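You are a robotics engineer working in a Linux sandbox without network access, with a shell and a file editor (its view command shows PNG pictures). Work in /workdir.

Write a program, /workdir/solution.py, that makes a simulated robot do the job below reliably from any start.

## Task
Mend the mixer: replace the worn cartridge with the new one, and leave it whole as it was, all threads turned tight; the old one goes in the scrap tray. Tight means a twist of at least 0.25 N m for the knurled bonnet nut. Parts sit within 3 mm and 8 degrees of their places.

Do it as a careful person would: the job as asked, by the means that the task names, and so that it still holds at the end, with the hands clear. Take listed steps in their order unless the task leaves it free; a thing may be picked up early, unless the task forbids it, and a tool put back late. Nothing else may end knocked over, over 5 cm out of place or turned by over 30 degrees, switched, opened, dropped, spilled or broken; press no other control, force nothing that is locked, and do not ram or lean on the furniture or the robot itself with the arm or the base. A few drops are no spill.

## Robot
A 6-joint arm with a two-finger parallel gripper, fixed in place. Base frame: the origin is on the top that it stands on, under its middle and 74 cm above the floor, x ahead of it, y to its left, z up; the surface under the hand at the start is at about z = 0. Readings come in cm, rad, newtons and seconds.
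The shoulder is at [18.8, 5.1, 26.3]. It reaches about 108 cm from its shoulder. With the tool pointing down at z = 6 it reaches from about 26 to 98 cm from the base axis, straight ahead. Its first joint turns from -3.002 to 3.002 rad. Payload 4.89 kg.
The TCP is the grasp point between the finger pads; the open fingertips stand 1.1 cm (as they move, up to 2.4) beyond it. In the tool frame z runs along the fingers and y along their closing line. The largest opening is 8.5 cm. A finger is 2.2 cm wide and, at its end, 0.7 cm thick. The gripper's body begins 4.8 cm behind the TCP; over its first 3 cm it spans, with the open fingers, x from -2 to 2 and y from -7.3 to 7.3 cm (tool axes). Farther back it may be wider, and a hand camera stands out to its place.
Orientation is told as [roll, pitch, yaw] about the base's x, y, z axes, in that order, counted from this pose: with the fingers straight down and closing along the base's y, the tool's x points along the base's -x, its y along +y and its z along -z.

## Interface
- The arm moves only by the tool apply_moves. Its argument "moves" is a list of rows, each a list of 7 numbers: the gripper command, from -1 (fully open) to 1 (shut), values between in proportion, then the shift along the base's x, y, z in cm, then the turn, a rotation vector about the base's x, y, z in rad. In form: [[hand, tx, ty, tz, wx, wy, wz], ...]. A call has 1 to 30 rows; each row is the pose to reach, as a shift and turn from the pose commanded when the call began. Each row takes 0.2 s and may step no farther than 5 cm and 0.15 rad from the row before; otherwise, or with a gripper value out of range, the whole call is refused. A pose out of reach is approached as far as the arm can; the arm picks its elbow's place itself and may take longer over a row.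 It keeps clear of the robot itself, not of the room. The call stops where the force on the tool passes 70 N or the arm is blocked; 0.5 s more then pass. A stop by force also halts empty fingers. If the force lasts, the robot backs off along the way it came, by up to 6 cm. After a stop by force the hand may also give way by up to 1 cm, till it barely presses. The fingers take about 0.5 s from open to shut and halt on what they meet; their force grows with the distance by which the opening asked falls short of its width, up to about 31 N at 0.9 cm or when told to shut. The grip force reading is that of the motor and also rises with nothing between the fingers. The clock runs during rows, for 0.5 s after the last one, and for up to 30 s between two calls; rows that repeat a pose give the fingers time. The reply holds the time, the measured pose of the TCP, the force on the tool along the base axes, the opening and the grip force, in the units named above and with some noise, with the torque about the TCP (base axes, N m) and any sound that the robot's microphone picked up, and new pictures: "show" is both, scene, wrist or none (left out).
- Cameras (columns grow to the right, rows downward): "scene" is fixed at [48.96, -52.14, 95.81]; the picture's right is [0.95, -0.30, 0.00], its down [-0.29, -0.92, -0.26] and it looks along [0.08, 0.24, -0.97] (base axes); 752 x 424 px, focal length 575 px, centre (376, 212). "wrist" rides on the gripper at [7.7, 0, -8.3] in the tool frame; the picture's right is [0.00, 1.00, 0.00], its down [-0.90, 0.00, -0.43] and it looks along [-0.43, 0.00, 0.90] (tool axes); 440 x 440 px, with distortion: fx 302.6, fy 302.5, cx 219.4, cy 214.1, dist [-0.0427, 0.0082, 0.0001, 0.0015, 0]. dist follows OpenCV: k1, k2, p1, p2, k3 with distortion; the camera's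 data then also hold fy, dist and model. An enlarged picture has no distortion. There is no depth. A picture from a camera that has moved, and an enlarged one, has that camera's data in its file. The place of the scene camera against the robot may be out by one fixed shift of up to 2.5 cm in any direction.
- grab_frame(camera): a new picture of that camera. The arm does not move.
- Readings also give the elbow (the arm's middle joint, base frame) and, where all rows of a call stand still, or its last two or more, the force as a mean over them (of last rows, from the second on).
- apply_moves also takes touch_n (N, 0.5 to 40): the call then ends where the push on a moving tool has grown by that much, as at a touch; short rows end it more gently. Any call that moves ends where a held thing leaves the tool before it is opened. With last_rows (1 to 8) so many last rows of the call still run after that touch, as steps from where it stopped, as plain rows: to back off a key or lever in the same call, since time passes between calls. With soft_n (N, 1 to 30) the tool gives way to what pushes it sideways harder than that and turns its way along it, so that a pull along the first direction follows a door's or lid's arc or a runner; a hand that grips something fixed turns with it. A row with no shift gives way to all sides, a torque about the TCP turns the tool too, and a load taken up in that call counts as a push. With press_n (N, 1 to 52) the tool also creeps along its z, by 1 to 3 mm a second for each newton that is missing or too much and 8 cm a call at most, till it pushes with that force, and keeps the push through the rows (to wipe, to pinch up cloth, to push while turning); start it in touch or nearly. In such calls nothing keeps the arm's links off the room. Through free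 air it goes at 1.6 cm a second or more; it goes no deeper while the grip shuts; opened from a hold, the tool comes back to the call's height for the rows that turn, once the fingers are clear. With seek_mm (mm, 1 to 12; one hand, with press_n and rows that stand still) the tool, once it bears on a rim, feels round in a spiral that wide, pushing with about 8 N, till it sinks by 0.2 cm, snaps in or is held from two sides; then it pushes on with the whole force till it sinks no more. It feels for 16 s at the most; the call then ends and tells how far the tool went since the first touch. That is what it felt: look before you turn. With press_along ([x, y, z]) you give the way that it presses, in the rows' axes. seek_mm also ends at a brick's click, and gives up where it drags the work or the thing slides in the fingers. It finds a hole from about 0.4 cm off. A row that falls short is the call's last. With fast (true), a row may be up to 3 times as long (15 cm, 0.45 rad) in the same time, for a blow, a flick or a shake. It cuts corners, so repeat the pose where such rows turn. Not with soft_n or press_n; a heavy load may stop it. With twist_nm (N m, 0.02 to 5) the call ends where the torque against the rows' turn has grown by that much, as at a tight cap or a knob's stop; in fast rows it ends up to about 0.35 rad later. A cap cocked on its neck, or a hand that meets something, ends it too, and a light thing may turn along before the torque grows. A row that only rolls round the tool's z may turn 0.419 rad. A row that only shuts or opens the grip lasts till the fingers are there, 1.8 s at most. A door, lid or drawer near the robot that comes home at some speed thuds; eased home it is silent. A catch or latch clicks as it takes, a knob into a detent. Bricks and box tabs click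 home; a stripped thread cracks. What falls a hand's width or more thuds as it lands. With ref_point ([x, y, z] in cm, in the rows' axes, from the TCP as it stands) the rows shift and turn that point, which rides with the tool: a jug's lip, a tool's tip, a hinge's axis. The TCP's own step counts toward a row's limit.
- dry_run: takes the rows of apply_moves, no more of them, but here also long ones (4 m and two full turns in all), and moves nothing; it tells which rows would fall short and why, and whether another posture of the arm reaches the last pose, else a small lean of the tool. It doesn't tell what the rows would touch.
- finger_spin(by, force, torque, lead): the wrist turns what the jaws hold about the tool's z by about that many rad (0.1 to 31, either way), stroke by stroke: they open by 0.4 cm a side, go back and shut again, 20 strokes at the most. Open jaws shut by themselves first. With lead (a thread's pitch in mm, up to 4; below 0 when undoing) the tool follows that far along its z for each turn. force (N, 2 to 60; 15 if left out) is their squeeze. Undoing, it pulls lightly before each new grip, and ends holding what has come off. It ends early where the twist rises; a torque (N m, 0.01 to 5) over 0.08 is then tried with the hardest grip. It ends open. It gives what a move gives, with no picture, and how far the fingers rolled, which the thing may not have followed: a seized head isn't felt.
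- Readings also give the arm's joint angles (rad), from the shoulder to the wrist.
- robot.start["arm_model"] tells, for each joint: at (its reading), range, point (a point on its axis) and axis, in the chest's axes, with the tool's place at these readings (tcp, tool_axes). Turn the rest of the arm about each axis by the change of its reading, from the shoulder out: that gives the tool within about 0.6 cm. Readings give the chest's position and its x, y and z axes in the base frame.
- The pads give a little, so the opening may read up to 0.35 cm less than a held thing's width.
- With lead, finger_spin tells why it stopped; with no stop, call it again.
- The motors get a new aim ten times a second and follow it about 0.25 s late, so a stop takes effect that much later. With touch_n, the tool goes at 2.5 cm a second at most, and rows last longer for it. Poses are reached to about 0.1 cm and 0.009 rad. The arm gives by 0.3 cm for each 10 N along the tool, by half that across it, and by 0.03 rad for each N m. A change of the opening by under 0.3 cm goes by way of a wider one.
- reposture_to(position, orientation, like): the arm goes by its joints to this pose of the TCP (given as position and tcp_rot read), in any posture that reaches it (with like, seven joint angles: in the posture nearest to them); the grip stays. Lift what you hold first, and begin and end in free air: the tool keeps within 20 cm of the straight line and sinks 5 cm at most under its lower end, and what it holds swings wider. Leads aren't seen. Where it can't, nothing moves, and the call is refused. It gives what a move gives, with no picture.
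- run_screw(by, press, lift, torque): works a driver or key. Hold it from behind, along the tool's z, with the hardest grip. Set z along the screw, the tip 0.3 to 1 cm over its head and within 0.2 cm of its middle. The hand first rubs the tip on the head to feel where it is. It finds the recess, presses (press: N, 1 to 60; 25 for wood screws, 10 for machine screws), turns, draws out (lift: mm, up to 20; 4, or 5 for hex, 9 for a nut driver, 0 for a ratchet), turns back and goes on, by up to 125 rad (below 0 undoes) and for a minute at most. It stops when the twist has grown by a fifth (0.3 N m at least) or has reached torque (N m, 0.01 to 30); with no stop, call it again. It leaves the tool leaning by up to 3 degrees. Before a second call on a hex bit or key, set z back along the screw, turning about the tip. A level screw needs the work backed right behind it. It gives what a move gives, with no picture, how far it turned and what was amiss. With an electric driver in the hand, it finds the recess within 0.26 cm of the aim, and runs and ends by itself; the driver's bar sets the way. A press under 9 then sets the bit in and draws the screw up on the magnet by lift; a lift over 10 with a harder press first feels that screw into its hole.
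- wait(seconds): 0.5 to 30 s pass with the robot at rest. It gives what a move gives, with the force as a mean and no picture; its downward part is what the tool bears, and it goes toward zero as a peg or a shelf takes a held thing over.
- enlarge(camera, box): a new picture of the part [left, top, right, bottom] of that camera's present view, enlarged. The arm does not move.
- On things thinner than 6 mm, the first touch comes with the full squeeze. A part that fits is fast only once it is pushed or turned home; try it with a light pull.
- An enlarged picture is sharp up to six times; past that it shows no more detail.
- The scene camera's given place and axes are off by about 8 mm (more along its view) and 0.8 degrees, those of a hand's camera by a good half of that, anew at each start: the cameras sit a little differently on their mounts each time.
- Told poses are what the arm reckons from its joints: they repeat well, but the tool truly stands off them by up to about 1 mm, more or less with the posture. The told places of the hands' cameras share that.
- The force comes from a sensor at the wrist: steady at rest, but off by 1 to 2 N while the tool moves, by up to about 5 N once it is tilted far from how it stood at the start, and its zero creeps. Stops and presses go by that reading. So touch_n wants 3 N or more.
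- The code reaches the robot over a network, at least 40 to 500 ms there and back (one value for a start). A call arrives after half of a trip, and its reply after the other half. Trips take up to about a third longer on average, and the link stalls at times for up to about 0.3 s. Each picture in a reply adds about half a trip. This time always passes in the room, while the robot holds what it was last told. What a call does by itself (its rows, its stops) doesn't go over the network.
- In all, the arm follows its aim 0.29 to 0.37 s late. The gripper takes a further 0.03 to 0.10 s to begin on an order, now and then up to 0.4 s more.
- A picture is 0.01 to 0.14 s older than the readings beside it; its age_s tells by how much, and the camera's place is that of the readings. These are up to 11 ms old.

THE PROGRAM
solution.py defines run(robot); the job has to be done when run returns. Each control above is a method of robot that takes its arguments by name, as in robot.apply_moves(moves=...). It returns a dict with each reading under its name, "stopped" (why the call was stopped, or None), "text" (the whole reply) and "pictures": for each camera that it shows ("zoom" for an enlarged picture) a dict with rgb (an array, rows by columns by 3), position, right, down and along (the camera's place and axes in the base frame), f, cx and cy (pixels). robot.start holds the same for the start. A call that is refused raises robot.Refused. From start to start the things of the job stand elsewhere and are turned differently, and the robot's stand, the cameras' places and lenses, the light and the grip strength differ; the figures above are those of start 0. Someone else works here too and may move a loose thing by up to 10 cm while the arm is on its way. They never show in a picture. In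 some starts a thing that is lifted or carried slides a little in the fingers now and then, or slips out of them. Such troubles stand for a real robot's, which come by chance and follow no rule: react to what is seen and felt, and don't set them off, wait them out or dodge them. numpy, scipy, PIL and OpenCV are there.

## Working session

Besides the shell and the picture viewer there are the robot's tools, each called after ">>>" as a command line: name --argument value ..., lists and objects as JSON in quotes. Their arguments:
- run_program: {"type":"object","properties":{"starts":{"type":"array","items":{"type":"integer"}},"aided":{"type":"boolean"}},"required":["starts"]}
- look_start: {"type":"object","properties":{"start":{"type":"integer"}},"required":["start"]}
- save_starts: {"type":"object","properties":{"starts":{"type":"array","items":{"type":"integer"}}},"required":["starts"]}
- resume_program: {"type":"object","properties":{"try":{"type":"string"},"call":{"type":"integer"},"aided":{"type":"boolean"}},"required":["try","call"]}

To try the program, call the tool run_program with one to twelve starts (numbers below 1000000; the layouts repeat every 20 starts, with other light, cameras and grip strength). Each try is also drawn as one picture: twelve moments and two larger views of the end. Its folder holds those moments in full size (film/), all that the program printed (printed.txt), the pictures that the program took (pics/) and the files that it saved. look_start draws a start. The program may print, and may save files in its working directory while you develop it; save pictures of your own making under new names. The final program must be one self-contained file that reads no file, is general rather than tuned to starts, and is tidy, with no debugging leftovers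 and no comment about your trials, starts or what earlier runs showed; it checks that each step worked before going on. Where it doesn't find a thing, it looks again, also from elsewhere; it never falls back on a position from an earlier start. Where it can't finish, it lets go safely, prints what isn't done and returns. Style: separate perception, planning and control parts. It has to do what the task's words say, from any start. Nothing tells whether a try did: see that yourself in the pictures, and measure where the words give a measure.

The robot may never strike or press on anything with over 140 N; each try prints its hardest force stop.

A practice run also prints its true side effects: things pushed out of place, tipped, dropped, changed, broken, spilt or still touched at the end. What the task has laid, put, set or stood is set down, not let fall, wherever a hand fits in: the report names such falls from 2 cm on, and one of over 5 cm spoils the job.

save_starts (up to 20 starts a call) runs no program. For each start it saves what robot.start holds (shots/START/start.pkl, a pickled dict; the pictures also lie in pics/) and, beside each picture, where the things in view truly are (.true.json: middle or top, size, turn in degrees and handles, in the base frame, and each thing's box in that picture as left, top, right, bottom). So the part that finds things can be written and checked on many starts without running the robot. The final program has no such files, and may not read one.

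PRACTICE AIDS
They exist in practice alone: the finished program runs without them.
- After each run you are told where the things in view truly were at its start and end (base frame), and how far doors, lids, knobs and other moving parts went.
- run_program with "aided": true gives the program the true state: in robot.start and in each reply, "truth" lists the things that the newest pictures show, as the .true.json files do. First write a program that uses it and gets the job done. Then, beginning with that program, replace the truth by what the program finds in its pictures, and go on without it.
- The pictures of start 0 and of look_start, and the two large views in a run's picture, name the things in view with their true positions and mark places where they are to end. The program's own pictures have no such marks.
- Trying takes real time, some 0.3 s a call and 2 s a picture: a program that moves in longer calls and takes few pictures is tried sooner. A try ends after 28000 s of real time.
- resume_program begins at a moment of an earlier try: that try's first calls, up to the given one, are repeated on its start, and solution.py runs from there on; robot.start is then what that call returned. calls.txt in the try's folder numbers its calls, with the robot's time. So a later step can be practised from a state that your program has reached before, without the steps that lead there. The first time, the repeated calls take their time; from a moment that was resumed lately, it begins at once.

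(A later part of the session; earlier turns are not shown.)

```bash
cd /workdir && sed -n 1,520p solution.py
```

```text
"""Replace the cartridge of a mixer tap.

The lever, the dome and the bonnet nut come off and are laid on free spots of the bench, the worn
cartridge goes in the scrap tray, the new one goes in with its lug in the slot, and the tap is built
up again. Lengths are in cm, angles in rad and forces in N, all in the robot's base frame.
"""
import functools
import itertools
import math
import re
from dataclasses import dataclass, replace

import cv2
import numpy as np
from scipy import ndimage, optimize, spatial
from scipy.spatial.transform import Rotation

TURN = 2 * math.pi
QUARTER = math.pi / 2
AHEAD, LEFT, UP = np.eye(3)


class Trouble(Exception):
    """A step cannot be done."""


class Setback(Exception):
    """A step went wrong and can be tried again."""


# ======================================================================================
# Geometry
# ======================================================================================

def wrap(angle):
    return (angle + math.pi) % TURN - math.pi


def heading(yaw):
    return np.array([math.cos(yaw), math.sin(yaw)])


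def at(xy, z):
    return np.array([xy[0], xy[1], z], float)


def apart(a, b):
    """The distance between two points as seen from above."""
    return math.hypot(a[0] - b[0], a[1] - b[1])


def unit(vectors):
    return vectors / np.maximum(np.linalg.norm(vectors, axis=-1, keepdims=True), 1e-9)


def turned(rotvec):
    return cv2.Rodrigues(np.asarray(rotvec, float))[0]


def spread(low, high, spacing):
    """Evenly spaced values between two bounds, half a step off each."""
    count = max(1, round(abs(high - low) / spacing))
    return low + (high - low) * (np.arange(count) + 0.5) / count


@dataclass(frozen=True, eq=False)
class Place:
    """A frame: its origin, and its axes as columns."""
    origin: np.ndarray
    axes: np.ndarray

    @staticmethod
    def upright(origin, yaw=0.0):
        return Place(np.asarray(origin, float), turned(yaw * UP))

    def __call__(self, points):
        return self.origin + np.asarray(points) @ self.axes.T

    def __matmul__(self, inner):
        return Place(self(inner.origin), self.axes @ inner.axes)

    @property
    def inverse(self):
        return Place(-self.origin @ self.axes, self.axes.T)

    @property
    def yaw(self):
        return math.atan2(self.axes[1, 0], self.axes[0, 0])

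    @property
    def slant(self):
        """How far its z axis is from pointing up."""
        return math.acos(np.clip(self.axes[2, 2], -1, 1))

    def shifted(self, shift):
        return Place(self.origin + shift, self.axes)

    def swung(self, rotvec, pivot):
        turn = turned(rotvec)
        return Place(pivot + turn @ (self.origin - pivot), turn @ self.axes)


FINGERS_DOWN = np.diag([-1.0, 1.0, -1.0])
FULL_OPENING = 8.5
PAD_HALF = 1.1
HAND_LENGTH = 24.0      # from the TCP back to the wrist's bend
CAMERA_POINT = np.array([7.7, 0.0, -8.3])


def fingertips(opening):
    """How far the fingertips stand beyond the TCP; they swing forward as they shut."""
    return math.sqrt(5.7 ** 2 - (opening / 2 - 0.6) ** 2) - 3.28


@dataclass(frozen=True, eq=False)
class Pose:
    """A pose of the hand. At yaw 0 its camera looks toward +x; a positive tilt raises the camera's side.

    The yaw is not wrapped: it also tells how the wrist is wound.
    """
    point: np.ndarray
    yaw: float
    tilt: float = 0.0

    @property
    def axes(self):
        return turned(self.yaw * UP) @ turned(self.tilt * LEFT) @ FINGERS_DOWN

    @property
    def place(self):
        return Place(self.point, self.axes)

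    def at_height(self, z):
        return replace(self, point=at(self.point, z))

    def raised(self, dz):
        return replace(self, point=self.point + dz * UP)

    def backed(self, distance):
        return replace(self, point=self.point - distance * self.axes[:, 2])

    def resembles(self, other):
        turn = math.hypot(wrap(self.yaw - other.yaw), self.tilt - other.tilt)
        return np.linalg.norm(self.point - other.point) < 1.5 and turn < 0.25

    def wound_near(self, yaw):
        return replace(self, yaw=yaw + wrap(self.yaw - yaw))

    def toward(self, other, share):
        return Pose(self.point + share * (other.point - self.point),
                    self.yaw + share * (other.yaw - self.yaw), self.tilt + share * (other.tilt - self.tilt))


# ======================================================================================
# The mixer and its parts
# ======================================================================================

SPACING = 0.2


class Lathe:
    """A solid of revolution. Its profile of (radius, height) runs out along the foot and up the outside."""

    def __init__(self, colour, profile):
        self.colour = colour
        corners = np.array(profile, float)
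        sides = np.roll(corners, -1, 0) - corners
        outward = unit(sides[:, ::-1] * [1, -1])
        self.creases, self.before, self.after = self._revolve(zip(corners, np.roll(outward, 1, 0), outward), SPACING)
        self.bands = np.array([(corner + share * side, normal) for corner, side, normal in zip(corners, sides, outward)
                               for share in spread(0, 1, SPACING / np.linalg.norm(side))])
        self.skin, self.normals = self._revolve(self.bands, 5 * SPACING)
        section = np.zeros((800, 800), np.uint8)
        cv2.fillPoly(section, [np.round(corners * 100 + [0, 50]).astype(np.int32)], 1)
        self.section = cv2.erode(section, np.ones((5, 5))).astype(bool)

    @staticmethod
    def _revolve(entries, spacing):
        """Carries each entry, a point of the profile with its normals, round the axis."""
        return np.swapaxes([[at(out * heading(angle), up) for out, up in entry] for entry in entries if entry[0][0] > 0
                            for angle in spread(0, TURN, spacing / entry[0][0])], 0, 1)

    def contains(self, points):
        row, column = points[..., 2] * 100 + 50.5, np.hypot(points[..., 0], points[..., 1]) * 100 + 0.5
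        return self.section[np.clip(row, 0, 799).astype(int), np.clip(column, 0, 799).astype(int)]

    def edges(self, eye):
        """Points and tangents of the sharp creases, and of the lines where the surface turns away from the eye."""
        sight = eye - self.creases
        rims = self.creases[((self.before * self.after).sum(1) < 0.85)
                            | ((sight * self.before).sum(1) * (sight * self.after).sum(1) < 0)]
        radius, z = self.bands[self.bands[:, 1, 0] > 0.99, 0].T
        away = max(math.hypot(eye[0], eye[1]), 1e-6)
        flanks = [at(r * heading(math.atan2(eye[1], eye[0]) + side * math.acos(r / away)), h)
                  for side in (1, -1) for r, h in zip(radius, z) if r < away]
        return np.vstack([rims, *flanks]), np.vstack([unit(np.cross(UP, rims))] + [UP] * len(flanks))


class Block:
    """A box between two corners, with its edges rounded by a radius."""

    def __init__(self, colour, low, high, rounding=0.0):
        self.colour, self.low, self.high, self.rounding = colour, np.array(low), np.array(high), rounding
        creases, skin = [], []
        for axis, direction in enumerate(np.eye(3)):
            along = [spread(a, b, SPACING) if k == axis else (a, b) for k, (a, b) in enumerate(zip(low, high))]
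            creases += [(point, direction, self._face(point, axis - 1), self._face(point, axis - 2))
                        for point in itertools.product(*along)]
            across = [(a, b) if k == axis else spread(a, b, min(0.5, (b - a) / 3))
                      for k, (a, b) in enumerate(zip(low, high))]
            skin += [(point, self._face(point, axis)) for point in itertools.product(*across)]
        self.creases, self.tangents, self.before, self.after = np.swapaxes(creases, 0, 1)
        self.skin, self.normals = np.swapaxes(skin, 0, 1)

    def _face(self, point, axis):
        return np.eye(3)[axis] * (1 if point[axis] == self.high[axis] else -1)

    def contains(self, points):
        inset = 0.02 + 0.45 * self.rounding
        return ((points > self.low + inset) & (points < self.high - inset)).all(-1)

    def edges(self, eye):
        """Points and tangents of the edges. A rounded one shows only where the surface turns away from the eye."""
        if not self.rounding:
            return self.creases, self.tangents
        before, after = (((eye - self.creases) * face).sum(1, keepdims=True) for face in (self.before, self.after))
        grazing = unit(np.abs(after) * self.before + np.abs(before) * self.after)
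        points = self.creases + self.rounding * (grazing - self.before - self.after)
        shown = (before * after < 0).ravel()
        return points[shown], self.tangents[shown]


@dataclass(eq=False)
class Part:
    """A part in its own frame: the origin in the middle of its foot, z along the mixer's axis, x toward the spout."""
    name: str
    solids: list
    seat: float             # the height of its foot in the whole mixer
    width: float            # its width where it is held when upright
    spare: float            # how much of it then stays below the fingertips
    waists: tuple           # the heights, with its widths there, at which it can be held when it has fallen over
    lying: tuple = (0,)     # the rolls about its axis, in degrees, at which it can lie on its side
    keyed: bool = False     # whether it fits at one yaw only

    def __post_init__(self):
        self.hull = np.vstack([points for solid in self.solids for points in (solid.creases[::2], solid.skin)])
        self.height = self.hull[:, 2].max()
        self.middle = (self.hull.min(0) + self.hull.max(0)) / 2
        self.radius = np.linalg.norm(self.hull - self.middle, axis=1).max()

    def _in_sight(self, points, eye):
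        rays = points[:, None] + unit(eye - points)[:, None] * np.arange(0.06, 5, 0.15)[:, None]
        return ~np.any([solid.contains(rays).any(1) for solid in self.solids], 0)

    def edges(self, eye):
        """The edges that show from a point: points and tangents."""
        points, tangents = (np.vstack(column) for column in zip(*(solid.edges(eye) for solid in self.solids)))
        seen = self._in_sight(points, eye)
        return points[seen], tangents[seen]

    def patches(self, eye, up):
        """The surface points that show from a point, by colour. Chrome that mirrors the bench is left out."""
        for solid in self.solids:
            sight = unit(eye - solid.skin)
            facing = (sight * solid.normals).sum(1)
            seen = facing > 0.25
            if solid.colour == "chrome":
                seen &= (2 * facing[:, None] * solid.normals - sight) @ up > 0.3
            yield solid.colour, solid.skin[seen][self._in_sight(solid.skin[seen], eye)]

    def resting(self, axes, xy, floor=0.0):
        """Its place when it rests on a level, turned so, with its middle over a point."""
        return Place(at(xy[:2] - (axes @ self.middle)[:2], floor - (self.hull @ axes[2]).min()), axes)

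    def attitudes(self):
        """The ways in which it can rest, each as its axes at all yaws."""
        yaws = np.arange(0, TURN, 0.6 / self.radius)
        flat = [np.eye(3)] + [turned(math.pi * AHEAD)] * int(self.height < self.width)
        lying = [turned(QUARTER * AHEAD) @ turned(math.radians(roll) * UP) for roll in self.lying]
        return ([[turned(yaw * UP) @ axes for yaw in (yaws if self.keyed else [0.0])] for axes in flat]
                + [[turned(yaw * UP) @ axes for yaw in yaws] for axes in lying])


def cartridge(body, top):
    return [Lathe(body, [(0, 0), (1.5, 0), (1.75, 0.3), (1.75, 3.14), (1.2, 3.2), (0, 3.2)]),
            Lathe(top, [(0, 3.2), (1.2, 3.2), (1.2, 4.7), (0, 4.7)]),
            Block(top, (-0.44, -0.44, 4.7), (0.44, 0.44, 6.53)),
            Block(top, (1.73, -0.27, 2.2), (2.03, 0.27, 3.1))]


LEVER = Part("lever", [Lathe("chrome", [(0, 0), (1.893, 0), (1.893, 2.21), (1.594, 2.52), (0, 2.52)]),
                       Block("chrome", (1.4, -0.8, 1.7), (8.35, 0.8, 2.3), 0.15)],
             seat=11.5, width=3.8, spare=0.25, waists=((0.3, 3.8),), lying=(-8, 188), keyed=True)
DOME = Part("dome", [Lathe("chrome", [(2.38, 0), (2.56, 0), (2.56, 1.55), (2.48, 1.92), (2.25, 2.2), (1.85, 2.4),
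                                      (1.295, 2.45), (1.295, 2.33), (2.0, 2.1), (2.38, 1.6)])],
            seat=8.8, width=5.1, spare=0.25, waists=((0.7, 5.1),))
NUT = Part("nut", [Lathe("brass", [(2.05, 0), (2.305, 0), (2.305, 1.5), (1.25, 1.5), (1.25, 1.1), (2.05, 1.1)])],
           seat=8.9, width=4.6, spare=0.2, waists=((0.75, 4.6),))
WORN = Part("worn cartridge", cartridge("rust", "rust"),
            seat=6.8, width=2.4, spare=3.42, waists=((4.7, 2.4), (2.0, 3.5), (0.8, 3.5)), lying=(-45,))
NEW = Part("new cartridge", cartridge("blue", "white"),
           seat=6.8, width=0.9, spare=4.88, waists=WORN.waists, lying=(-45,), keyed=True)

DOTS = np.array([[0.8, -0.4, 2.53], [0.8, 0.4, 2.53]])      # the red and the blue one, on the lever
PLATE_HALF, PLATE_TOP = (4.2, 6.2), 0.3                     # along and across the spout
BODY_RADIUS, BODY_TOP = 2.7, 10.0
SPOUT_REACH, SPOUT_HALF, SPOUT_TOP = 13.0, 1.1, 7.1
SPOUT_AXIS = ((2.0, 0, 4.0), (10.0, 0, 5.7), (11.5, 0, 3.0))
THREAD_LEAD, THREAD_TURNS = 0.15, 3.05
TRAY_HALF, TRAY_FLOOR, TRAY_TOP = (5.5, 4.5), 0.4, 2.5
BENCH_HUE = np.array([-0.24, -0.12])                        # log(R/G) and log(B/G) under white light


# ======================================================================================
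# Perception
# ======================================================================================

RESTING = (2, 2, 0.2, 0.05, 0.05, 0.5)      # how far a fit may shift and turn a part that rests on a level
PROPPED = (1, 1, 1, 0.3, 0.3, 0.3)          # and one that leans or hangs on something


def sample(field, pixels):
    """The field's values at the pixels; 0 outside the picture."""
    flat = np.clip(pixels, -9, 9999).astype(np.float32).reshape(-1, pixels.shape[-2], 2)
    values = cv2.remap(field.astype(np.float32, copy=False), flat, None, cv2.INTER_LINEAR)
    return values.reshape(pixels.shape[:-1] + field.shape[2:])


class View:
    """A picture with its camera. Its colours are balanced so that the bench has its own green."""

    def __init__(self, picture, cast=None):
        self.told = Place(np.array(picture["position"], float),
                          np.array([picture["right"], picture["down"], picture["along"]], float).T)
        self.camera = self.told
        self.focal = np.array([picture["f"], picture.get("fy", picture["f"])])
        self.middle = np.array([picture["cx"], picture["cy"]]) - 0.5
        self.dist = picture.get("dist")
        self.size = np.array(picture["rgb"].shape[1::-1])
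        self.rgb = cv2.GaussianBlur(picture["rgb"].astype(np.float32), (0, 0), 0.8)
        self.log = np.log(self.rgb + 6)
        hue = self.log[..., ::2] - self.log[..., 1:2]
        if cast is None:
            greenish = (hue @ [1.2, 0.8] < -0.2) & (hue.max(-1) < 0.1) & (self.rgb[..., 1] > 45)
            cast = np.median(hue[greenish], 0) - BENCH_HUE if greenish.mean() > 0.02 else np.zeros(2)
        self.cast = cast
        self.redness, self.blueness = np.moveaxis(hue - cast.astype(np.float32), -1, 0)
        self.clear = np.ones(self.redness.shape, np.uint8)
        self._jaws, self._colours, self._edges = None, {}, None

    def remount(self, mount):
        """Corrects the told place of the camera by a shift and a turn in the camera's own axes."""
        self.camera = self.told @ Place(mount[:3], turned(mount[3:]))
        return self

    def hide(self, points):
        """Marks the pixels that a convex body covers."""
        cv2.fillConvexPoly(self.clear, cv2.convexHull(np.round(self.project(points)).astype(np.int32)), 0)

    def hide_fingers(self, hand, opening):
        """Marks the pixels that the fingers cover."""
        tip, gap = fingertips(opening) + 0.1, opening / 2 - 0.15
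        pad = [(x, gap + y, tip - z) for x in (-1.25, 1.25) for y, z in ((0, 0), (0.9, 0), (2, 4), (0, 4))]
        link = [(x, y, z) for x in (-1.6, 1.6)
                for y, z in ((gap + 0.5, tip - 1.6), (gap + 1.8, tip - 1.6), (8, -5), (0, -6), (gap, tip - 4))]
        for piece, side in itertools.product((pad, link), (1, -1)):
            self.hide(hand(np.array(piece) * [1, side, 1]))
        self._jaws = hand, opening, 1 - self.clear
        return self

    def hide_mixer(self, mixer):
        """Marks the pixels that the mixer's body and spout cover."""
        girth = [NUT.width / 2 * heading(angle) for angle in spread(0, TURN, 0.3)]
        self.hide(mixer([at(xy, z) for xy in girth for z in (1, BODY_TOP)]))
        ball = (SPOUT_HALF + 0.1) * unit(np.array(list(itertools.product(range(-2, 3), repeat=3))))
        for ends in itertools.pairwise(SPOUT_AXIS):
            self.hide(mixer(np.vstack([ball + end for end in ends])))
        return self

    def sees(self, points):
        """Which points are in the picture and not hidden."""
        pixels = self.project(points)
        seen = sample(self.clear, pixels) > 0.9
        if self._jaws is not None:
            hand, opening, fingers = self._jaws
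            between = np.abs(hand.inverse(points)[..., 1]) < opening / 2 - 0.1
            seen |= between & (sample(fingers, pixels) > 0.05)
        return seen

    def project(self, points):
        local = self.camera.inverse(points)
        xy = local[..., :2] / np.maximum(local[..., 2:], 0.1)
        if self.dist is not None:
            k1, k2, p1, p2, _ = self.dist
            x, y = np.clip(xy[..., 0], -1.2, 1.2), np.clip(xy[..., 1], -1.2, 1.2)
            r2 = x * x + y * y
            xy = xy * (1 + k1 * r2 + k2 * r2 * r2)[..., None] + np.stack(
                [2 * p1 * x * y + p2 * (r2 + 2 * x * x), p1 * (r2 + 2 * y * y) + 2 * p2 * x * y], -1)
        return self.middle + self.focal * xy

    def on_level(self, pixel, z):
        """The point at height z that a pixel shows."""
        xy = (np.asarray(pixel, float) - self.middle) / self.focal
        if self.dist is not None:
            xy = cv2.undistortPoints(xy.reshape(1, 1, 2), np.eye(3), np.asarray(self.dist, float)).ravel()
        ray = self.camera.axes @ np.r_[xy, 1.0]
        return self.camera.origin + ray * (z - self.camera.origin[2]) / min(ray[2], -1e-3)

    def scale(self, point):
        """Pixels per cm at a point."""
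        return self.focal[0] / max(self.camera.inverse(point)[2], 0.1)

    def across(self, points, tangents):
        """The directions in the picture across lines through the points."""
        return unit(self.project(points + 0.01 * tangents) - self.project(points))[:, ::-1] * [1, -1]

    def colour(self, name):
        """How surely each pixel has the colour, from 0 to 1."""
        if name not in self._colours:
            r, b = self.redness, self.blueness
            margins = {
                "bench": (-r - 0.12, r + 0.8, 0.06 - b, (b + 0.45) / 2),
                "red": (r - 0.14, (b + 0.12 + 0.25 * r) / 2, (0.3 - b) / 2),
                "orange": ((r - 0.25) / 2, (-b - 0.02 - 0.25 * r) / 2, (r + 0.55 * b) / 2),
                "blue": ((b - 0.2) / 2, (b - r - 0.3) / 2),
                "brass": ((-b - 0.22) / 2, r + 0.02, (-0.6 * b - r) / 2),
                "white": (r + 0.12, 0.3 - r, (0.2 - b) / 2, (b + 0.35) / 2),
                "chrome": (r + 0.12, 0.45 - r, (0.3 - b) / 2, (b + 0.4) / 2),
                "rust": (r + 0.02, 0.7 - r, (-b - 0.05) / 2),
            }[name]
            sure = np.clip(0.5 + np.minimum.reduce(margins) / 0.08, 0, 1)
            self._colours[name] = (sure * self.clear).astype(np.float32)
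        return self._colours[name]

    @property
    def edges(self):
        if self._edges is None:
            self._edges = Edges(self)
        return self._edges


class Edges:
    """The edges of a picture, to a fraction of a pixel and with their directions."""

    BINS = 12

    def __init__(self, view):
        tone = np.sqrt(cv2.GaussianBlur(view.rgb, (0, 0), 0.7) + 4)
        slope = cv2.Sobel(tone, -1, 1, 0) + 1j * cv2.Sobel(tone, -1, 0, 1)
        doubled = (slope * slope).sum(-1)
        strength, angle = np.sqrt(np.abs(doubled)), np.angle(doubled) / 2
        pixels = np.stack(np.meshgrid(np.arange(view.size[0]), np.arange(view.size[1])), -1)
        normals = np.stack([np.cos(angle), np.sin(angle)], -1)
        before, after = sample(strength, pixels - normals), sample(strength, pixels + normals)
        floor = np.maximum(3 * np.median(strength), 1.25 * cv2.GaussianBlur(strength, (0, 0), 3))
        ridge = (strength > before) & (strength >= after) & (strength > floor)
        offset = (after - before)[ridge] / (2 * (2 * strength - before - after)[ridge])
        self.pixels = pixels[ridge] + normals[ridge] * offset[:, None]
        self.angles = angle[ridge]
        self.distance = np.array([
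            cv2.distanceTransform((~ridge | (np.abs(np.sin(angle - k * math.pi / self.BINS)) > 0.3)).astype(np.uint8),
                                  cv2.DIST_L2, 3) for k in range(self.BINS)])
        self.tree = spatial.cKDTree(self._key(self.pixels, self.angles))

    @staticmethod
    def _key(pixels, angles):
        return np.c_[pixels, 6 * np.cos(2 * angles), 6 * np.sin(2 * angles)]

    def gaps(self, pixels, normals):
        """How far the nearest edge of about the same direction is from each pixel."""
        bins = np.round(np.arctan2(normals[:, 1], normals[:, 0]) * self.BINS / math.pi).astype(int) % self.BINS
        index = np.clip(pixels + 0.5, 0, np.array(self.distance.shape[:0:-1]) - 1).astype(np.int32)
        return self.distance[bins, index[..., 1], index[..., 0]] + np.abs(pixels - index).max(-1)

    def nearest(self, pixels, normals, reach):
        """The nearest edge point of about the same direction for each pixel, and whether it is within reach."""
        if not len(self.pixels):
            return pixels, np.zeros(len(pixels), bool)
        angles = np.arctan2(normals[:, 1], normals[:, 0])
        index = self.tree.query(self._key(pixels, angles))[1]
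        way = self.pixels[index] - pixels
        near = (np.abs((way * normals).sum(1)) < reach) & (np.linalg.norm(way, axis=1) < reach + 2)
        return self.pixels[index], near & (np.abs(np.sin(self.angles[index] - angles)) < 0.35)


class Grid:
    """A square map of the bench round a point."""

    def __init__(self, middle, half, cell):
        count = round(half / cell)
        self.cell, self.corner = cell, np.asarray(middle[:2], float) - count * cell
        steps = np.arange(2 * count + 1) * cell
        self.xy = self.corner + np.stack(np.meshgrid(steps, steps, indexing="ij"), -1)

    def pixels(self, view, z):
        return view.project(np.dstack([self.xy, np.full(self.xy.shape[:2], z)]))

    def index(self, points):
        index = np.round((np.asarray(points)[..., :2] - self.corner) / self.cell).astype(int)
        return tuple(np.moveaxis(np.clip(index, 0, len(self.xy) - 1), -1, 0))

    def distance(self, point):
        return np.linalg.norm(self.xy - point[:2], axis=-1)

    def peak(self, layer):
        index = np.unravel_index(np.argmax(layer), layer.shape)
        return layer[index], self.xy[index]


def mean_over(layer, stencil):
    return cv2.filter2D(layer, -1, (stencil / stencil.sum()).astype(np.float32), borderType=cv2.BORDER_CONSTANT)


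@dataclass(frozen=True)
class Sighting:
    """A part's place, with the shares of its edges, its surface and its surroundings that the pictures bear out."""
    place: Place
    edges: float
    colour: float
    length: float
```

>>> run_program --starts '[200,201,202,203,204,205,206,207,208,209,210,211]' --aided false

```text
start 200: the program ran to its end; ended at 690 s after 358 calls; force stops 0; side effects: none; picture: runs/043_start200/film.png
truly, at the start (base frame, cm): new cartridge middle [48.1, -21.9, 3.3], turned -80.0 degrees; chrome dome middle [55.0, -31.3, 10.0], turned 10.0 degrees; mixer lever middle [55.6, -34.5, 12.8], turned 10.0 degrees; scrap tray top [75.0, -40.5, 0.4], turned 24.0 degrees
truly, at the end (base frame, cm): chrome dome middle [55.0, -31.3, 10.0], turned 10.0 degrees; mixer lever middle [55.6, -34.5, 12.8], turned 10.0 degrees; worn cartridge middle [75.1, -40.6, 3.7], turned 10.0 degrees; scrap tray top [75.0, -40.5, 0.4], turned 24.0 degrees; mixer leaflet middle [77.5, -11.5, 13.3], turned -46.0 degrees; scrap tray middle [75.0, -40.5, 1.3], turned 24.0 degrees
Setback with the new cartridge: the fingers shut to 0.0 cm and not to 0.9 cm.
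The mixer is mended.

start 201: the program ran to its end; ended at 676 s after 335 calls; force stops 0; side effects: none; picture: runs/043_start201/film.png
truly, at the start (base frame, cm): new cartridge middle [23.0, -72.1, 3.3], turned 137.0 degrees; chrome dome middle [26.8, -51.0, 10.0], turned -35.0 degrees; mixer lever middle [24.9, -53.7, 12.8], turned -35.0 degrees; scrap tray top [31.8, -76.5, 0.4], turned -90.0 degrees; fill valve leaflet middle [54.7, -8.0, 13.3], turned -90.0 degrees; mixer leaflet middle [53.5, -60.5, 13.3], turned -104.0 degrees; black float middle [38.3, -8.5, 2.2], turned -90.0 degrees
truly, at the end (base frame, cm): chrome dome middle [26.8, -51.0, 10.0], turned -35.0 degrees; mixer lever middle [24.9, -53.6, 12.7], turned -36.0 degrees; worn cartridge middle [31.9, -76.6, 3.7], turned -5.0 degrees; scrap tray top [31.8, -76.5, 0.4], turned -90.0 degrees; mixer leaflet middle [53.5, -60.5, 13.3], turned -104.0 degrees; scrap tray middle [31.8, -76.5, 1.3], turned -90.0 degrees
The mixer is mended.

start 202: the program ran to its end; ended at 465 s after 268 calls; force stops 0; side effects: none; picture: runs/043_start202/film.png
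truly, at the start (base frame, cm): new cartridge middle [53.2, -23.6, 3.3], turned -84.0 degrees; chrome dome middle [44.4, -13.6, 10.0], turned 10.0 degrees; mixer lever middle [45.0, -16.8, 12.8], turned 10.0 degrees; scrap tray top [67.8, -23.3, 0.4], turned 139.0 degrees; mixer leaflet middle [66.0, 4.9, 13.3], turned -39.0 degrees; scrap tray middle [67.8, -23.3, 1.3], turned 139.0 degrees
truly, at the end (base frame, cm): new cartridge middle [50.0, -19.0, 1.7], turned -147.0 degrees; knurled bonnet nut middle [58.4, -13.6, 0.8], turned 86.0 degrees; chrome dome middle [45.9, -36.3, 1.2], turned 10.0 degrees; mixer lever middle [35.4, -28.0, 1.3], turned -142.0 degrees; worn cartridge middle [68.0, -23.4, 3.7], turned 10.0 degrees; scrap tray top [67.8, -23.3, 0.4], turned 139.0 degrees; mixer leaflet middle [66.0, 4.9, 13.3], turned -39.0 degrees; scrap tray middle [67.8, -23.3, 1.3], turned 139.0 degrees
Setback with the lever: it slipped out of the fingers.
Setback with the new cartridge: it slipped out of the fingers.
Stopped, since the new cartridge lies where the hand cannot get at it. Not done: fit the new cartridge; tighten the bonnet nut; fit the dome; fit the lever.

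start 203: the program ran to its end; ended at 718 s after 372 calls; force stops 0; side effects: none; picture: runs/043_start203/film.png
truly, at the start (base frame, cm): new cartridge middle [10.0, -31.3, 3.3], turned -26.0 degrees; chrome dome middle [26.8, -36.0, 10.0], turned -35.0 degrees; mixer lever middle [24.9, -38.7, 12.8], turned -35.0 degrees; scrap tray top [38.4, -39.4, 0.4], turned 81.0 degrees; scrap tray middle [38.4, -39.4, 1.3], turned 81.0 degrees
truly, at the end (base frame, cm): chrome dome middle [26.8, -36.0, 10.0], turned -35.0 degrees; mixer lever middle [24.9, -38.7, 12.8], turned -35.0 degrees; worn cartridge middle [38.3, -39.5, 3.7], turned 85.0 degrees; scrap tray top [38.4, -39.4, 0.4], turned 81.0 degrees; scrap tray middle [38.4, -39.4, 1.3], turned 81.0 degrees; mixer leaflet middle [57.0, -50.6, 13.3], turned -89.0 degrees
Setback with the new cartridge: it slipped out of the fingers.
The mixer is mended.

start 204: the program ran to its end; ended at 701 s after 359 calls; force stops 0; side effects: none; picture: runs/043_start204/film.png
truly, at the start (base frame, cm): new cartridge middle [54.8, -22.8, 3.3], turned -162.0 degrees; chrome dome middle [44.4, -27.7, 10.0], turned 10.0 degrees; mixer lever middle [45.0, -30.9, 12.8], turned 10.0 degrees; scrap tray top [59.8, -36.9, 0.4], turned 153.0 degrees; scrap tray middle [59.8, -36.9, 1.3], turned 153.0 degrees; mixer leaflet middle [67.6, -9.6, 13.3], turned -49.0 degrees
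truly, at the end (base frame, cm): chrome dome middle [44.4, -27.7, 10.0], turned 10.0 degrees; mixer lever middle [44.9, -30.9, 12.8], turned 9.0 degrees; worn cartridge middle [60.1, -37.0, 3.7], turned 19.0 degrees; scrap tray top [59.8, -36.9, 0.4], turned 153.0 degrees; scrap tray middle [59.8, -36.9, 1.3], turned 153.0 degrees; mixer leaflet middle [67.6, -9.6, 13.3], turned -49.0 degrees
Setback with the dome: it slipped out of the fingers.
The mixer is mended.

start 205: the program ran to its end; ended at 613 s after 345 calls; force stops 0; side effects: none; picture: runs/043_start205/film.png
truly, at the start (base frame, cm): new cartridge middle [59.0, -19.5, 3.3], turned 88.0 degrees; chrome dome middle [47.9, -10.0, 10.0], turned 10.0 degrees; mixer lever middle [48.5, -13.2, 12.8], turned 10.0 degrees; scrap tray top [69.5, -24.5, 0.4], turned -45.0 degrees
truly, at the end (base frame, cm): chrome dome middle [47.9, -10.0, 10.0], turned 10.0 degrees; mixer lever middle [48.5, -13.2, 12.8], turned 9.0 degrees; worn cartridge middle [69.5, -24.6, 3.7], turned 130.0 degrees; scrap tray top [69.5, -24.5, 0.4], turned -45.0 degrees; mixer leaflet middle [79.3, -3.9, 13.3], turned -60.0 degrees; scrap tray middle [69.5, -24.5, 1.3], turned -45.0 degrees
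Setback with the nut: the fingers met something on their way down.
The mixer is mended.

start 206: the program ran to its end; ended at 694 s after 394 calls; force stops 0; side effects: none; picture: runs/043_start206/film.png
truly, at the start (base frame, cm): new cartridge middle [57.8, -32.7, 3.3], turned -174.0 degrees; chrome dome middle [47.9, -24.2, 10.0], turned 10.0 degrees; mixer lever middle [48.5, -27.4, 12.8], turned 10.0 degrees; scrap tray top [69.5, -38.7, 0.4], turned -45.0 degrees
truly, at the end (base frame, cm): chrome dome middle [47.9, -24.2, 10.0], turned 11.0 degrees; mixer lever middle [48.5, -27.4, 12.8], turned 10.0 degrees; worn cartridge middle [69.4, -38.7, 3.7], turned 10.0 degrees; scrap tray top [69.5, -38.7, 0.4], turned -45.0 degrees; mixer leaflet middle [67.8, -8.0, 13.3], turned -47.0 degrees; scrap tray middle [69.5, -38.7, 1.3], turned -45.0 degrees
Setback with the lever: it slipped out of the fingers.
The mixer is mended.

start 207: the program ran to its end; ended at 601 s after 317 calls; force stops 0; side effects: none; picture: runs/043_start207/film.png
truly, at the start (base frame, cm): new cartridge middle [63.5, -15.8, 3.3], turned -74.0 degrees; chrome dome middle [55.0, -24.2, 10.0], turned 10.0 degrees; mixer lever middle [55.6, -27.4, 12.8], turned 10.0 degrees; scrap tray top [69.1, -30.8, 0.4], turned 4.0 degrees
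truly, at the end (base frame, cm): chrome dome middle [55.0, -24.2, 10.0], turned 10.0 degrees; mixer lever middle [55.6, -27.4, 12.8], turned 10.0 degrees; worn cartridge middle [69.0, -30.7, 3.7], turned 10.0 degrees; scrap tray top [69.1, -30.8, 0.4], turned 4.0 degrees; scrap tray middle [69.1, -30.8, 1.3], turned 4.0 degrees; mixer leaflet middle [80.3, -7.6, 13.3], turned -41.0 degrees
The mixer is mended.

start 208: the program ran to its end; ended at 613 s after 341 calls; force stops 0; side effects: none; picture: runs/043_start208/film.png
truly, at the start (base frame, cm): new cartridge middle [39.3, 4.2, 3.3], turned -74.0 degrees; chrome dome middle [40.9, -10.0, 10.0], turned 10.0 degrees; mixer lever middle [41.4, -13.2, 12.8], turned 10.0 degrees; scrap tray top [62.4, -24.5, 0.4], turned -45.0 degrees; scrap tray middle [62.4, -24.5, 1.3], turned -45.0 degrees
truly, at the end (base frame, cm): chrome dome middle [40.9, -10.0, 10.0], turned 10.0 degrees; mixer lever middle [41.4, -13.2, 12.7], turned 9.0 degrees; worn cartridge middle [62.4, -24.6, 3.7], turned 10.0 degrees; scrap tray top [62.4, -24.5, 0.4], turned -45.0 degrees; mixer leaflet middle [67.3, 3.5, 13.3], turned -50.0 degrees; scrap tray middle [62.4, -24.5, 1.3], turned -45.0 degrees
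The mixer is mended.

start 209: the program ran to its end; ended at 631 s after 354 calls; force stops 0; side effects: none; picture: runs/043_start209/film.png
truly, at the start (base frame, cm): new cartridge middle [49.7, -26.5, 3.3], turned 30.0 degrees; chrome dome middle [40.9, -10.0, 10.0], turned 10.0 degrees; mixer lever middle [41.4, -13.2, 12.8], turned 10.0 degrees; scrap tray top [54.1, -9.4, 0.4], turned -164.0 degrees
truly, at the end (base frame, cm): chrome dome middle [40.9, -10.0, 10.0], turned 10.0 degrees; mixer lever middle [41.4, -13.2, 12.8], turned 10.0 degrees; worn cartridge middle [54.1, -9.4, 3.7], turned 100.0 degrees; scrap tray top [54.1, -9.4, 0.4], turned -164.0 degrees; scrap tray middle [54.1, -9.4, 1.3], turned -164.0 degrees; mixer leaflet middle [66.7, 5.0, 13.3], turned -46.0 degrees
Setback with the dome: it slipped out of the fingers.
The mixer is mended.

start 210: the program ran to its end; ended at 872 s after 397 calls; force stops 0; side effects: none; picture: runs/043_start210/film.png
truly, at the start (base frame, cm): new cartridge middle [61.8, -34.1, 3.3], turned -119.0 degrees; chrome dome middle [55.0, -17.1, 10.0], turned 10.0 degrees; mixer lever middle [55.6, -20.3, 12.8], turned 10.0 degrees; scrap tray top [72.4, -27.2, 0.4], turned -113.0 degrees; mixer leaflet middle [81.6, -5.5, 13.3], turned -34.0 degrees
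truly, at the end (base frame, cm): chrome dome middle [55.0, -17.1, 10.0], turned 10.0 degrees; mixer lever middle [55.5, -20.3, 12.8], turned 9.0 degrees; worn cartridge middle [72.6, -27.2, 3.7], turned 10.0 degrees; scrap tray top [72.4, -27.2, 0.4], turned -113.0 degrees; mixer leaflet middle [81.6, -5.5, 13.3], turned -34.0 degrees; scrap tray middle [72.4, -27.2, 1.3], turned -113.0 degrees
Setback with the lever: it slipped out of the fingers.
Setback with the dome: it slipped out of the fingers.
The mixer is mended.

start 211: the program ran to its end; ended at 673 s after 332 calls; force stops 0; side effects: none; picture: runs/043_start211/film.png
truly, at the start (base frame, cm): new cartridge middle [62.4, -36.1, 3.3], turned -23.0 degrees; chrome dome middle [51.5, -27.7, 10.0], turned 10.0 degrees; mixer lever middle [52.0, -30.9, 12.8], turned 10.0 degrees; scrap tray top [73.0, -42.2, 0.4], turned -45.0 degrees; mixer leaflet middle [72.3, -17.8, 13.3], turned -45.0 degrees; fill valve leaflet middle [40.8, 22.4, 13.3], turned -45.0 degrees
truly, at the end (base frame, cm): chrome dome middle [51.5, -27.7, 10.0], turned 10.0 degrees; mixer lever middle [52.0, -30.9, 12.8], turned 10.0 degrees; worn cartridge middle [73.1, -42.2, 3.7], turned 40.0 degrees; scrap tray top [73.0, -42.2, 0.4], turned -45.0 degrees; mixer leaflet middle [72.3, -17.8, 13.3], turned -45.0 degrees; scrap tray middle [73.0, -42.2, 1.3], turned -45.0 degrees
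The mixer is mended.
```

View /workdir/runs/043_start202/film.png

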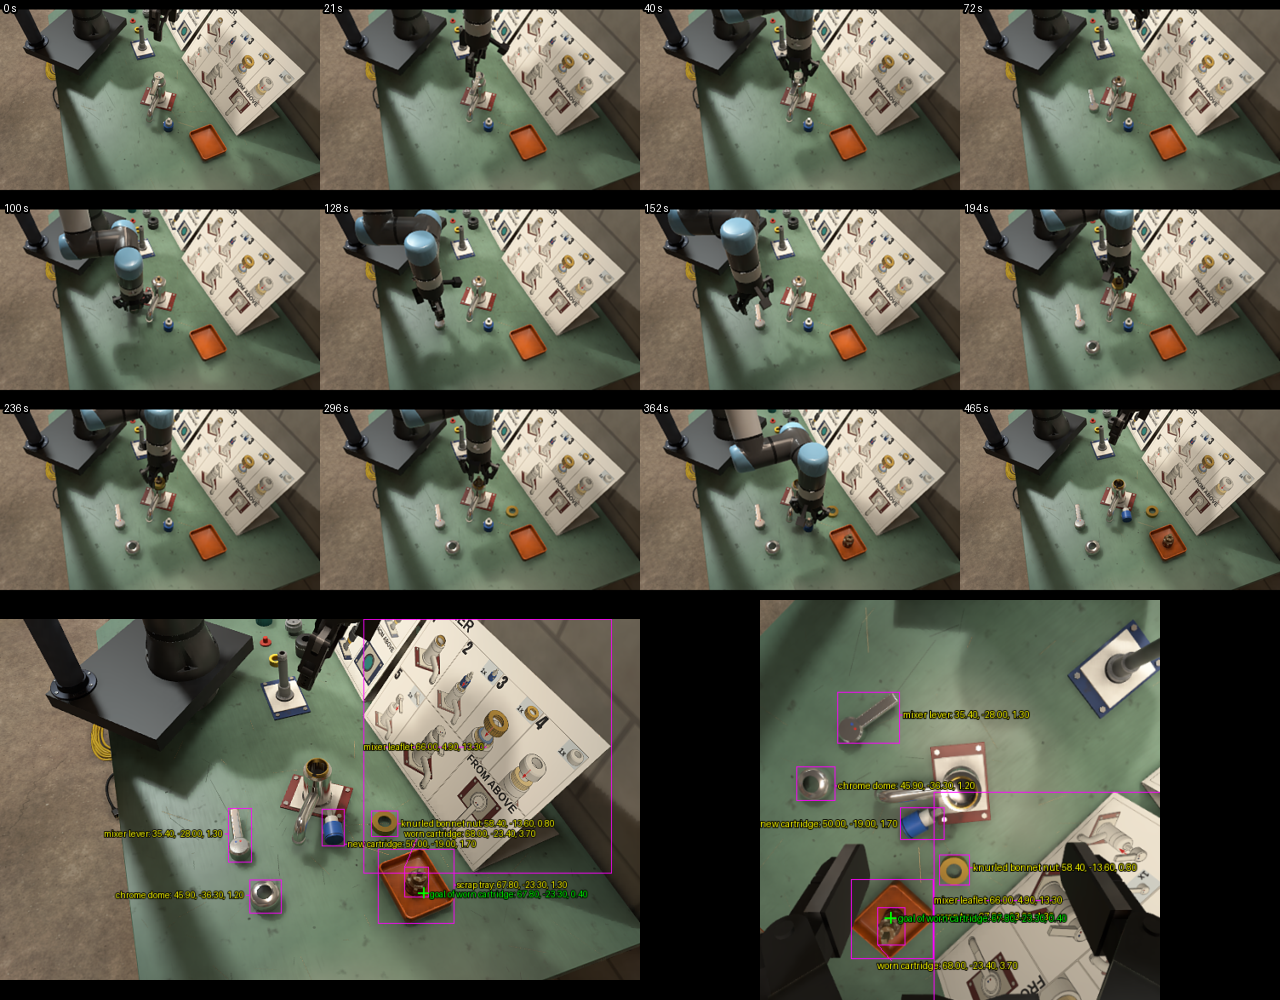

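```bash
cd /workdir && cp solution.py v/final_043.py && ls runs/043_start202 runs/043_start202/pics | tail -30 && tail -40 runs/043_start202/calls.txt | cut -c1-200
```

```text
239_zoom.json
239_zoom.png
257_zoom.json
257_zoom.png
260_zoom.json
260_zoom.png
264_wrist.json
264_wrist.png
266_wrist.json
266_wrist.png
268_wrist.json
268_wrist.png
270_wrist.json
270_wrist.png
275_zoom.json
275_zoom.png
277_zoom.json
277_zoom.png
281_wrist.json
281_wrist.png
285_wrist.json
285_wrist.png
289_wrist.json
289_wrist.png
294_wrist.json
294_wrist.png
298_wrist.json
298_wrist.png
302_wrist.json
302_wrist.png
229 404.6 s grab_frame
230 407.8 s apply_moves
231 408.0 s grab_frame
232 411.3 s apply_moves
233 411.4 s grab_frame
234 414.7 s apply_moves
235 414.8 s grab_frame
236 423.9 s dry_run
237 424.1 s dry_run
238 426.0 s apply_moves
239 426.1 s enlarge
240 427.9 s apply_moves
241 428.0 s enlarge
242 435.7 s apply_moves
243 435.9 s dry_run
244 437.2 s apply_moves
245 437.3 s grab_frame
246 438.8 s apply_moves
247 439.0 s dry_run
248 440.3 s apply_moves
249 440.5 s grab_frame
250 441.9 s apply_moves
251 442.0 s dry_run
252 444.4 s apply_moves
253 444.5 s grab_frame
254 447.0 s apply_moves
255 447.1 s dry_run
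256 449.5 s apply_moves
257 449.6 s grab_frame
258 452.1 s apply_moves
259 452.2 s dry_run
260 454.6 s apply_moves
261 454.7 s grab_frame
262 457.2 s apply_moves
263 457.4 s dry_run
264 459.7 s apply_moves
265 459.8 s grab_frame
266 462.3 s apply_moves
267 463.4 s apply_moves
268 464.5 s apply_moves
```

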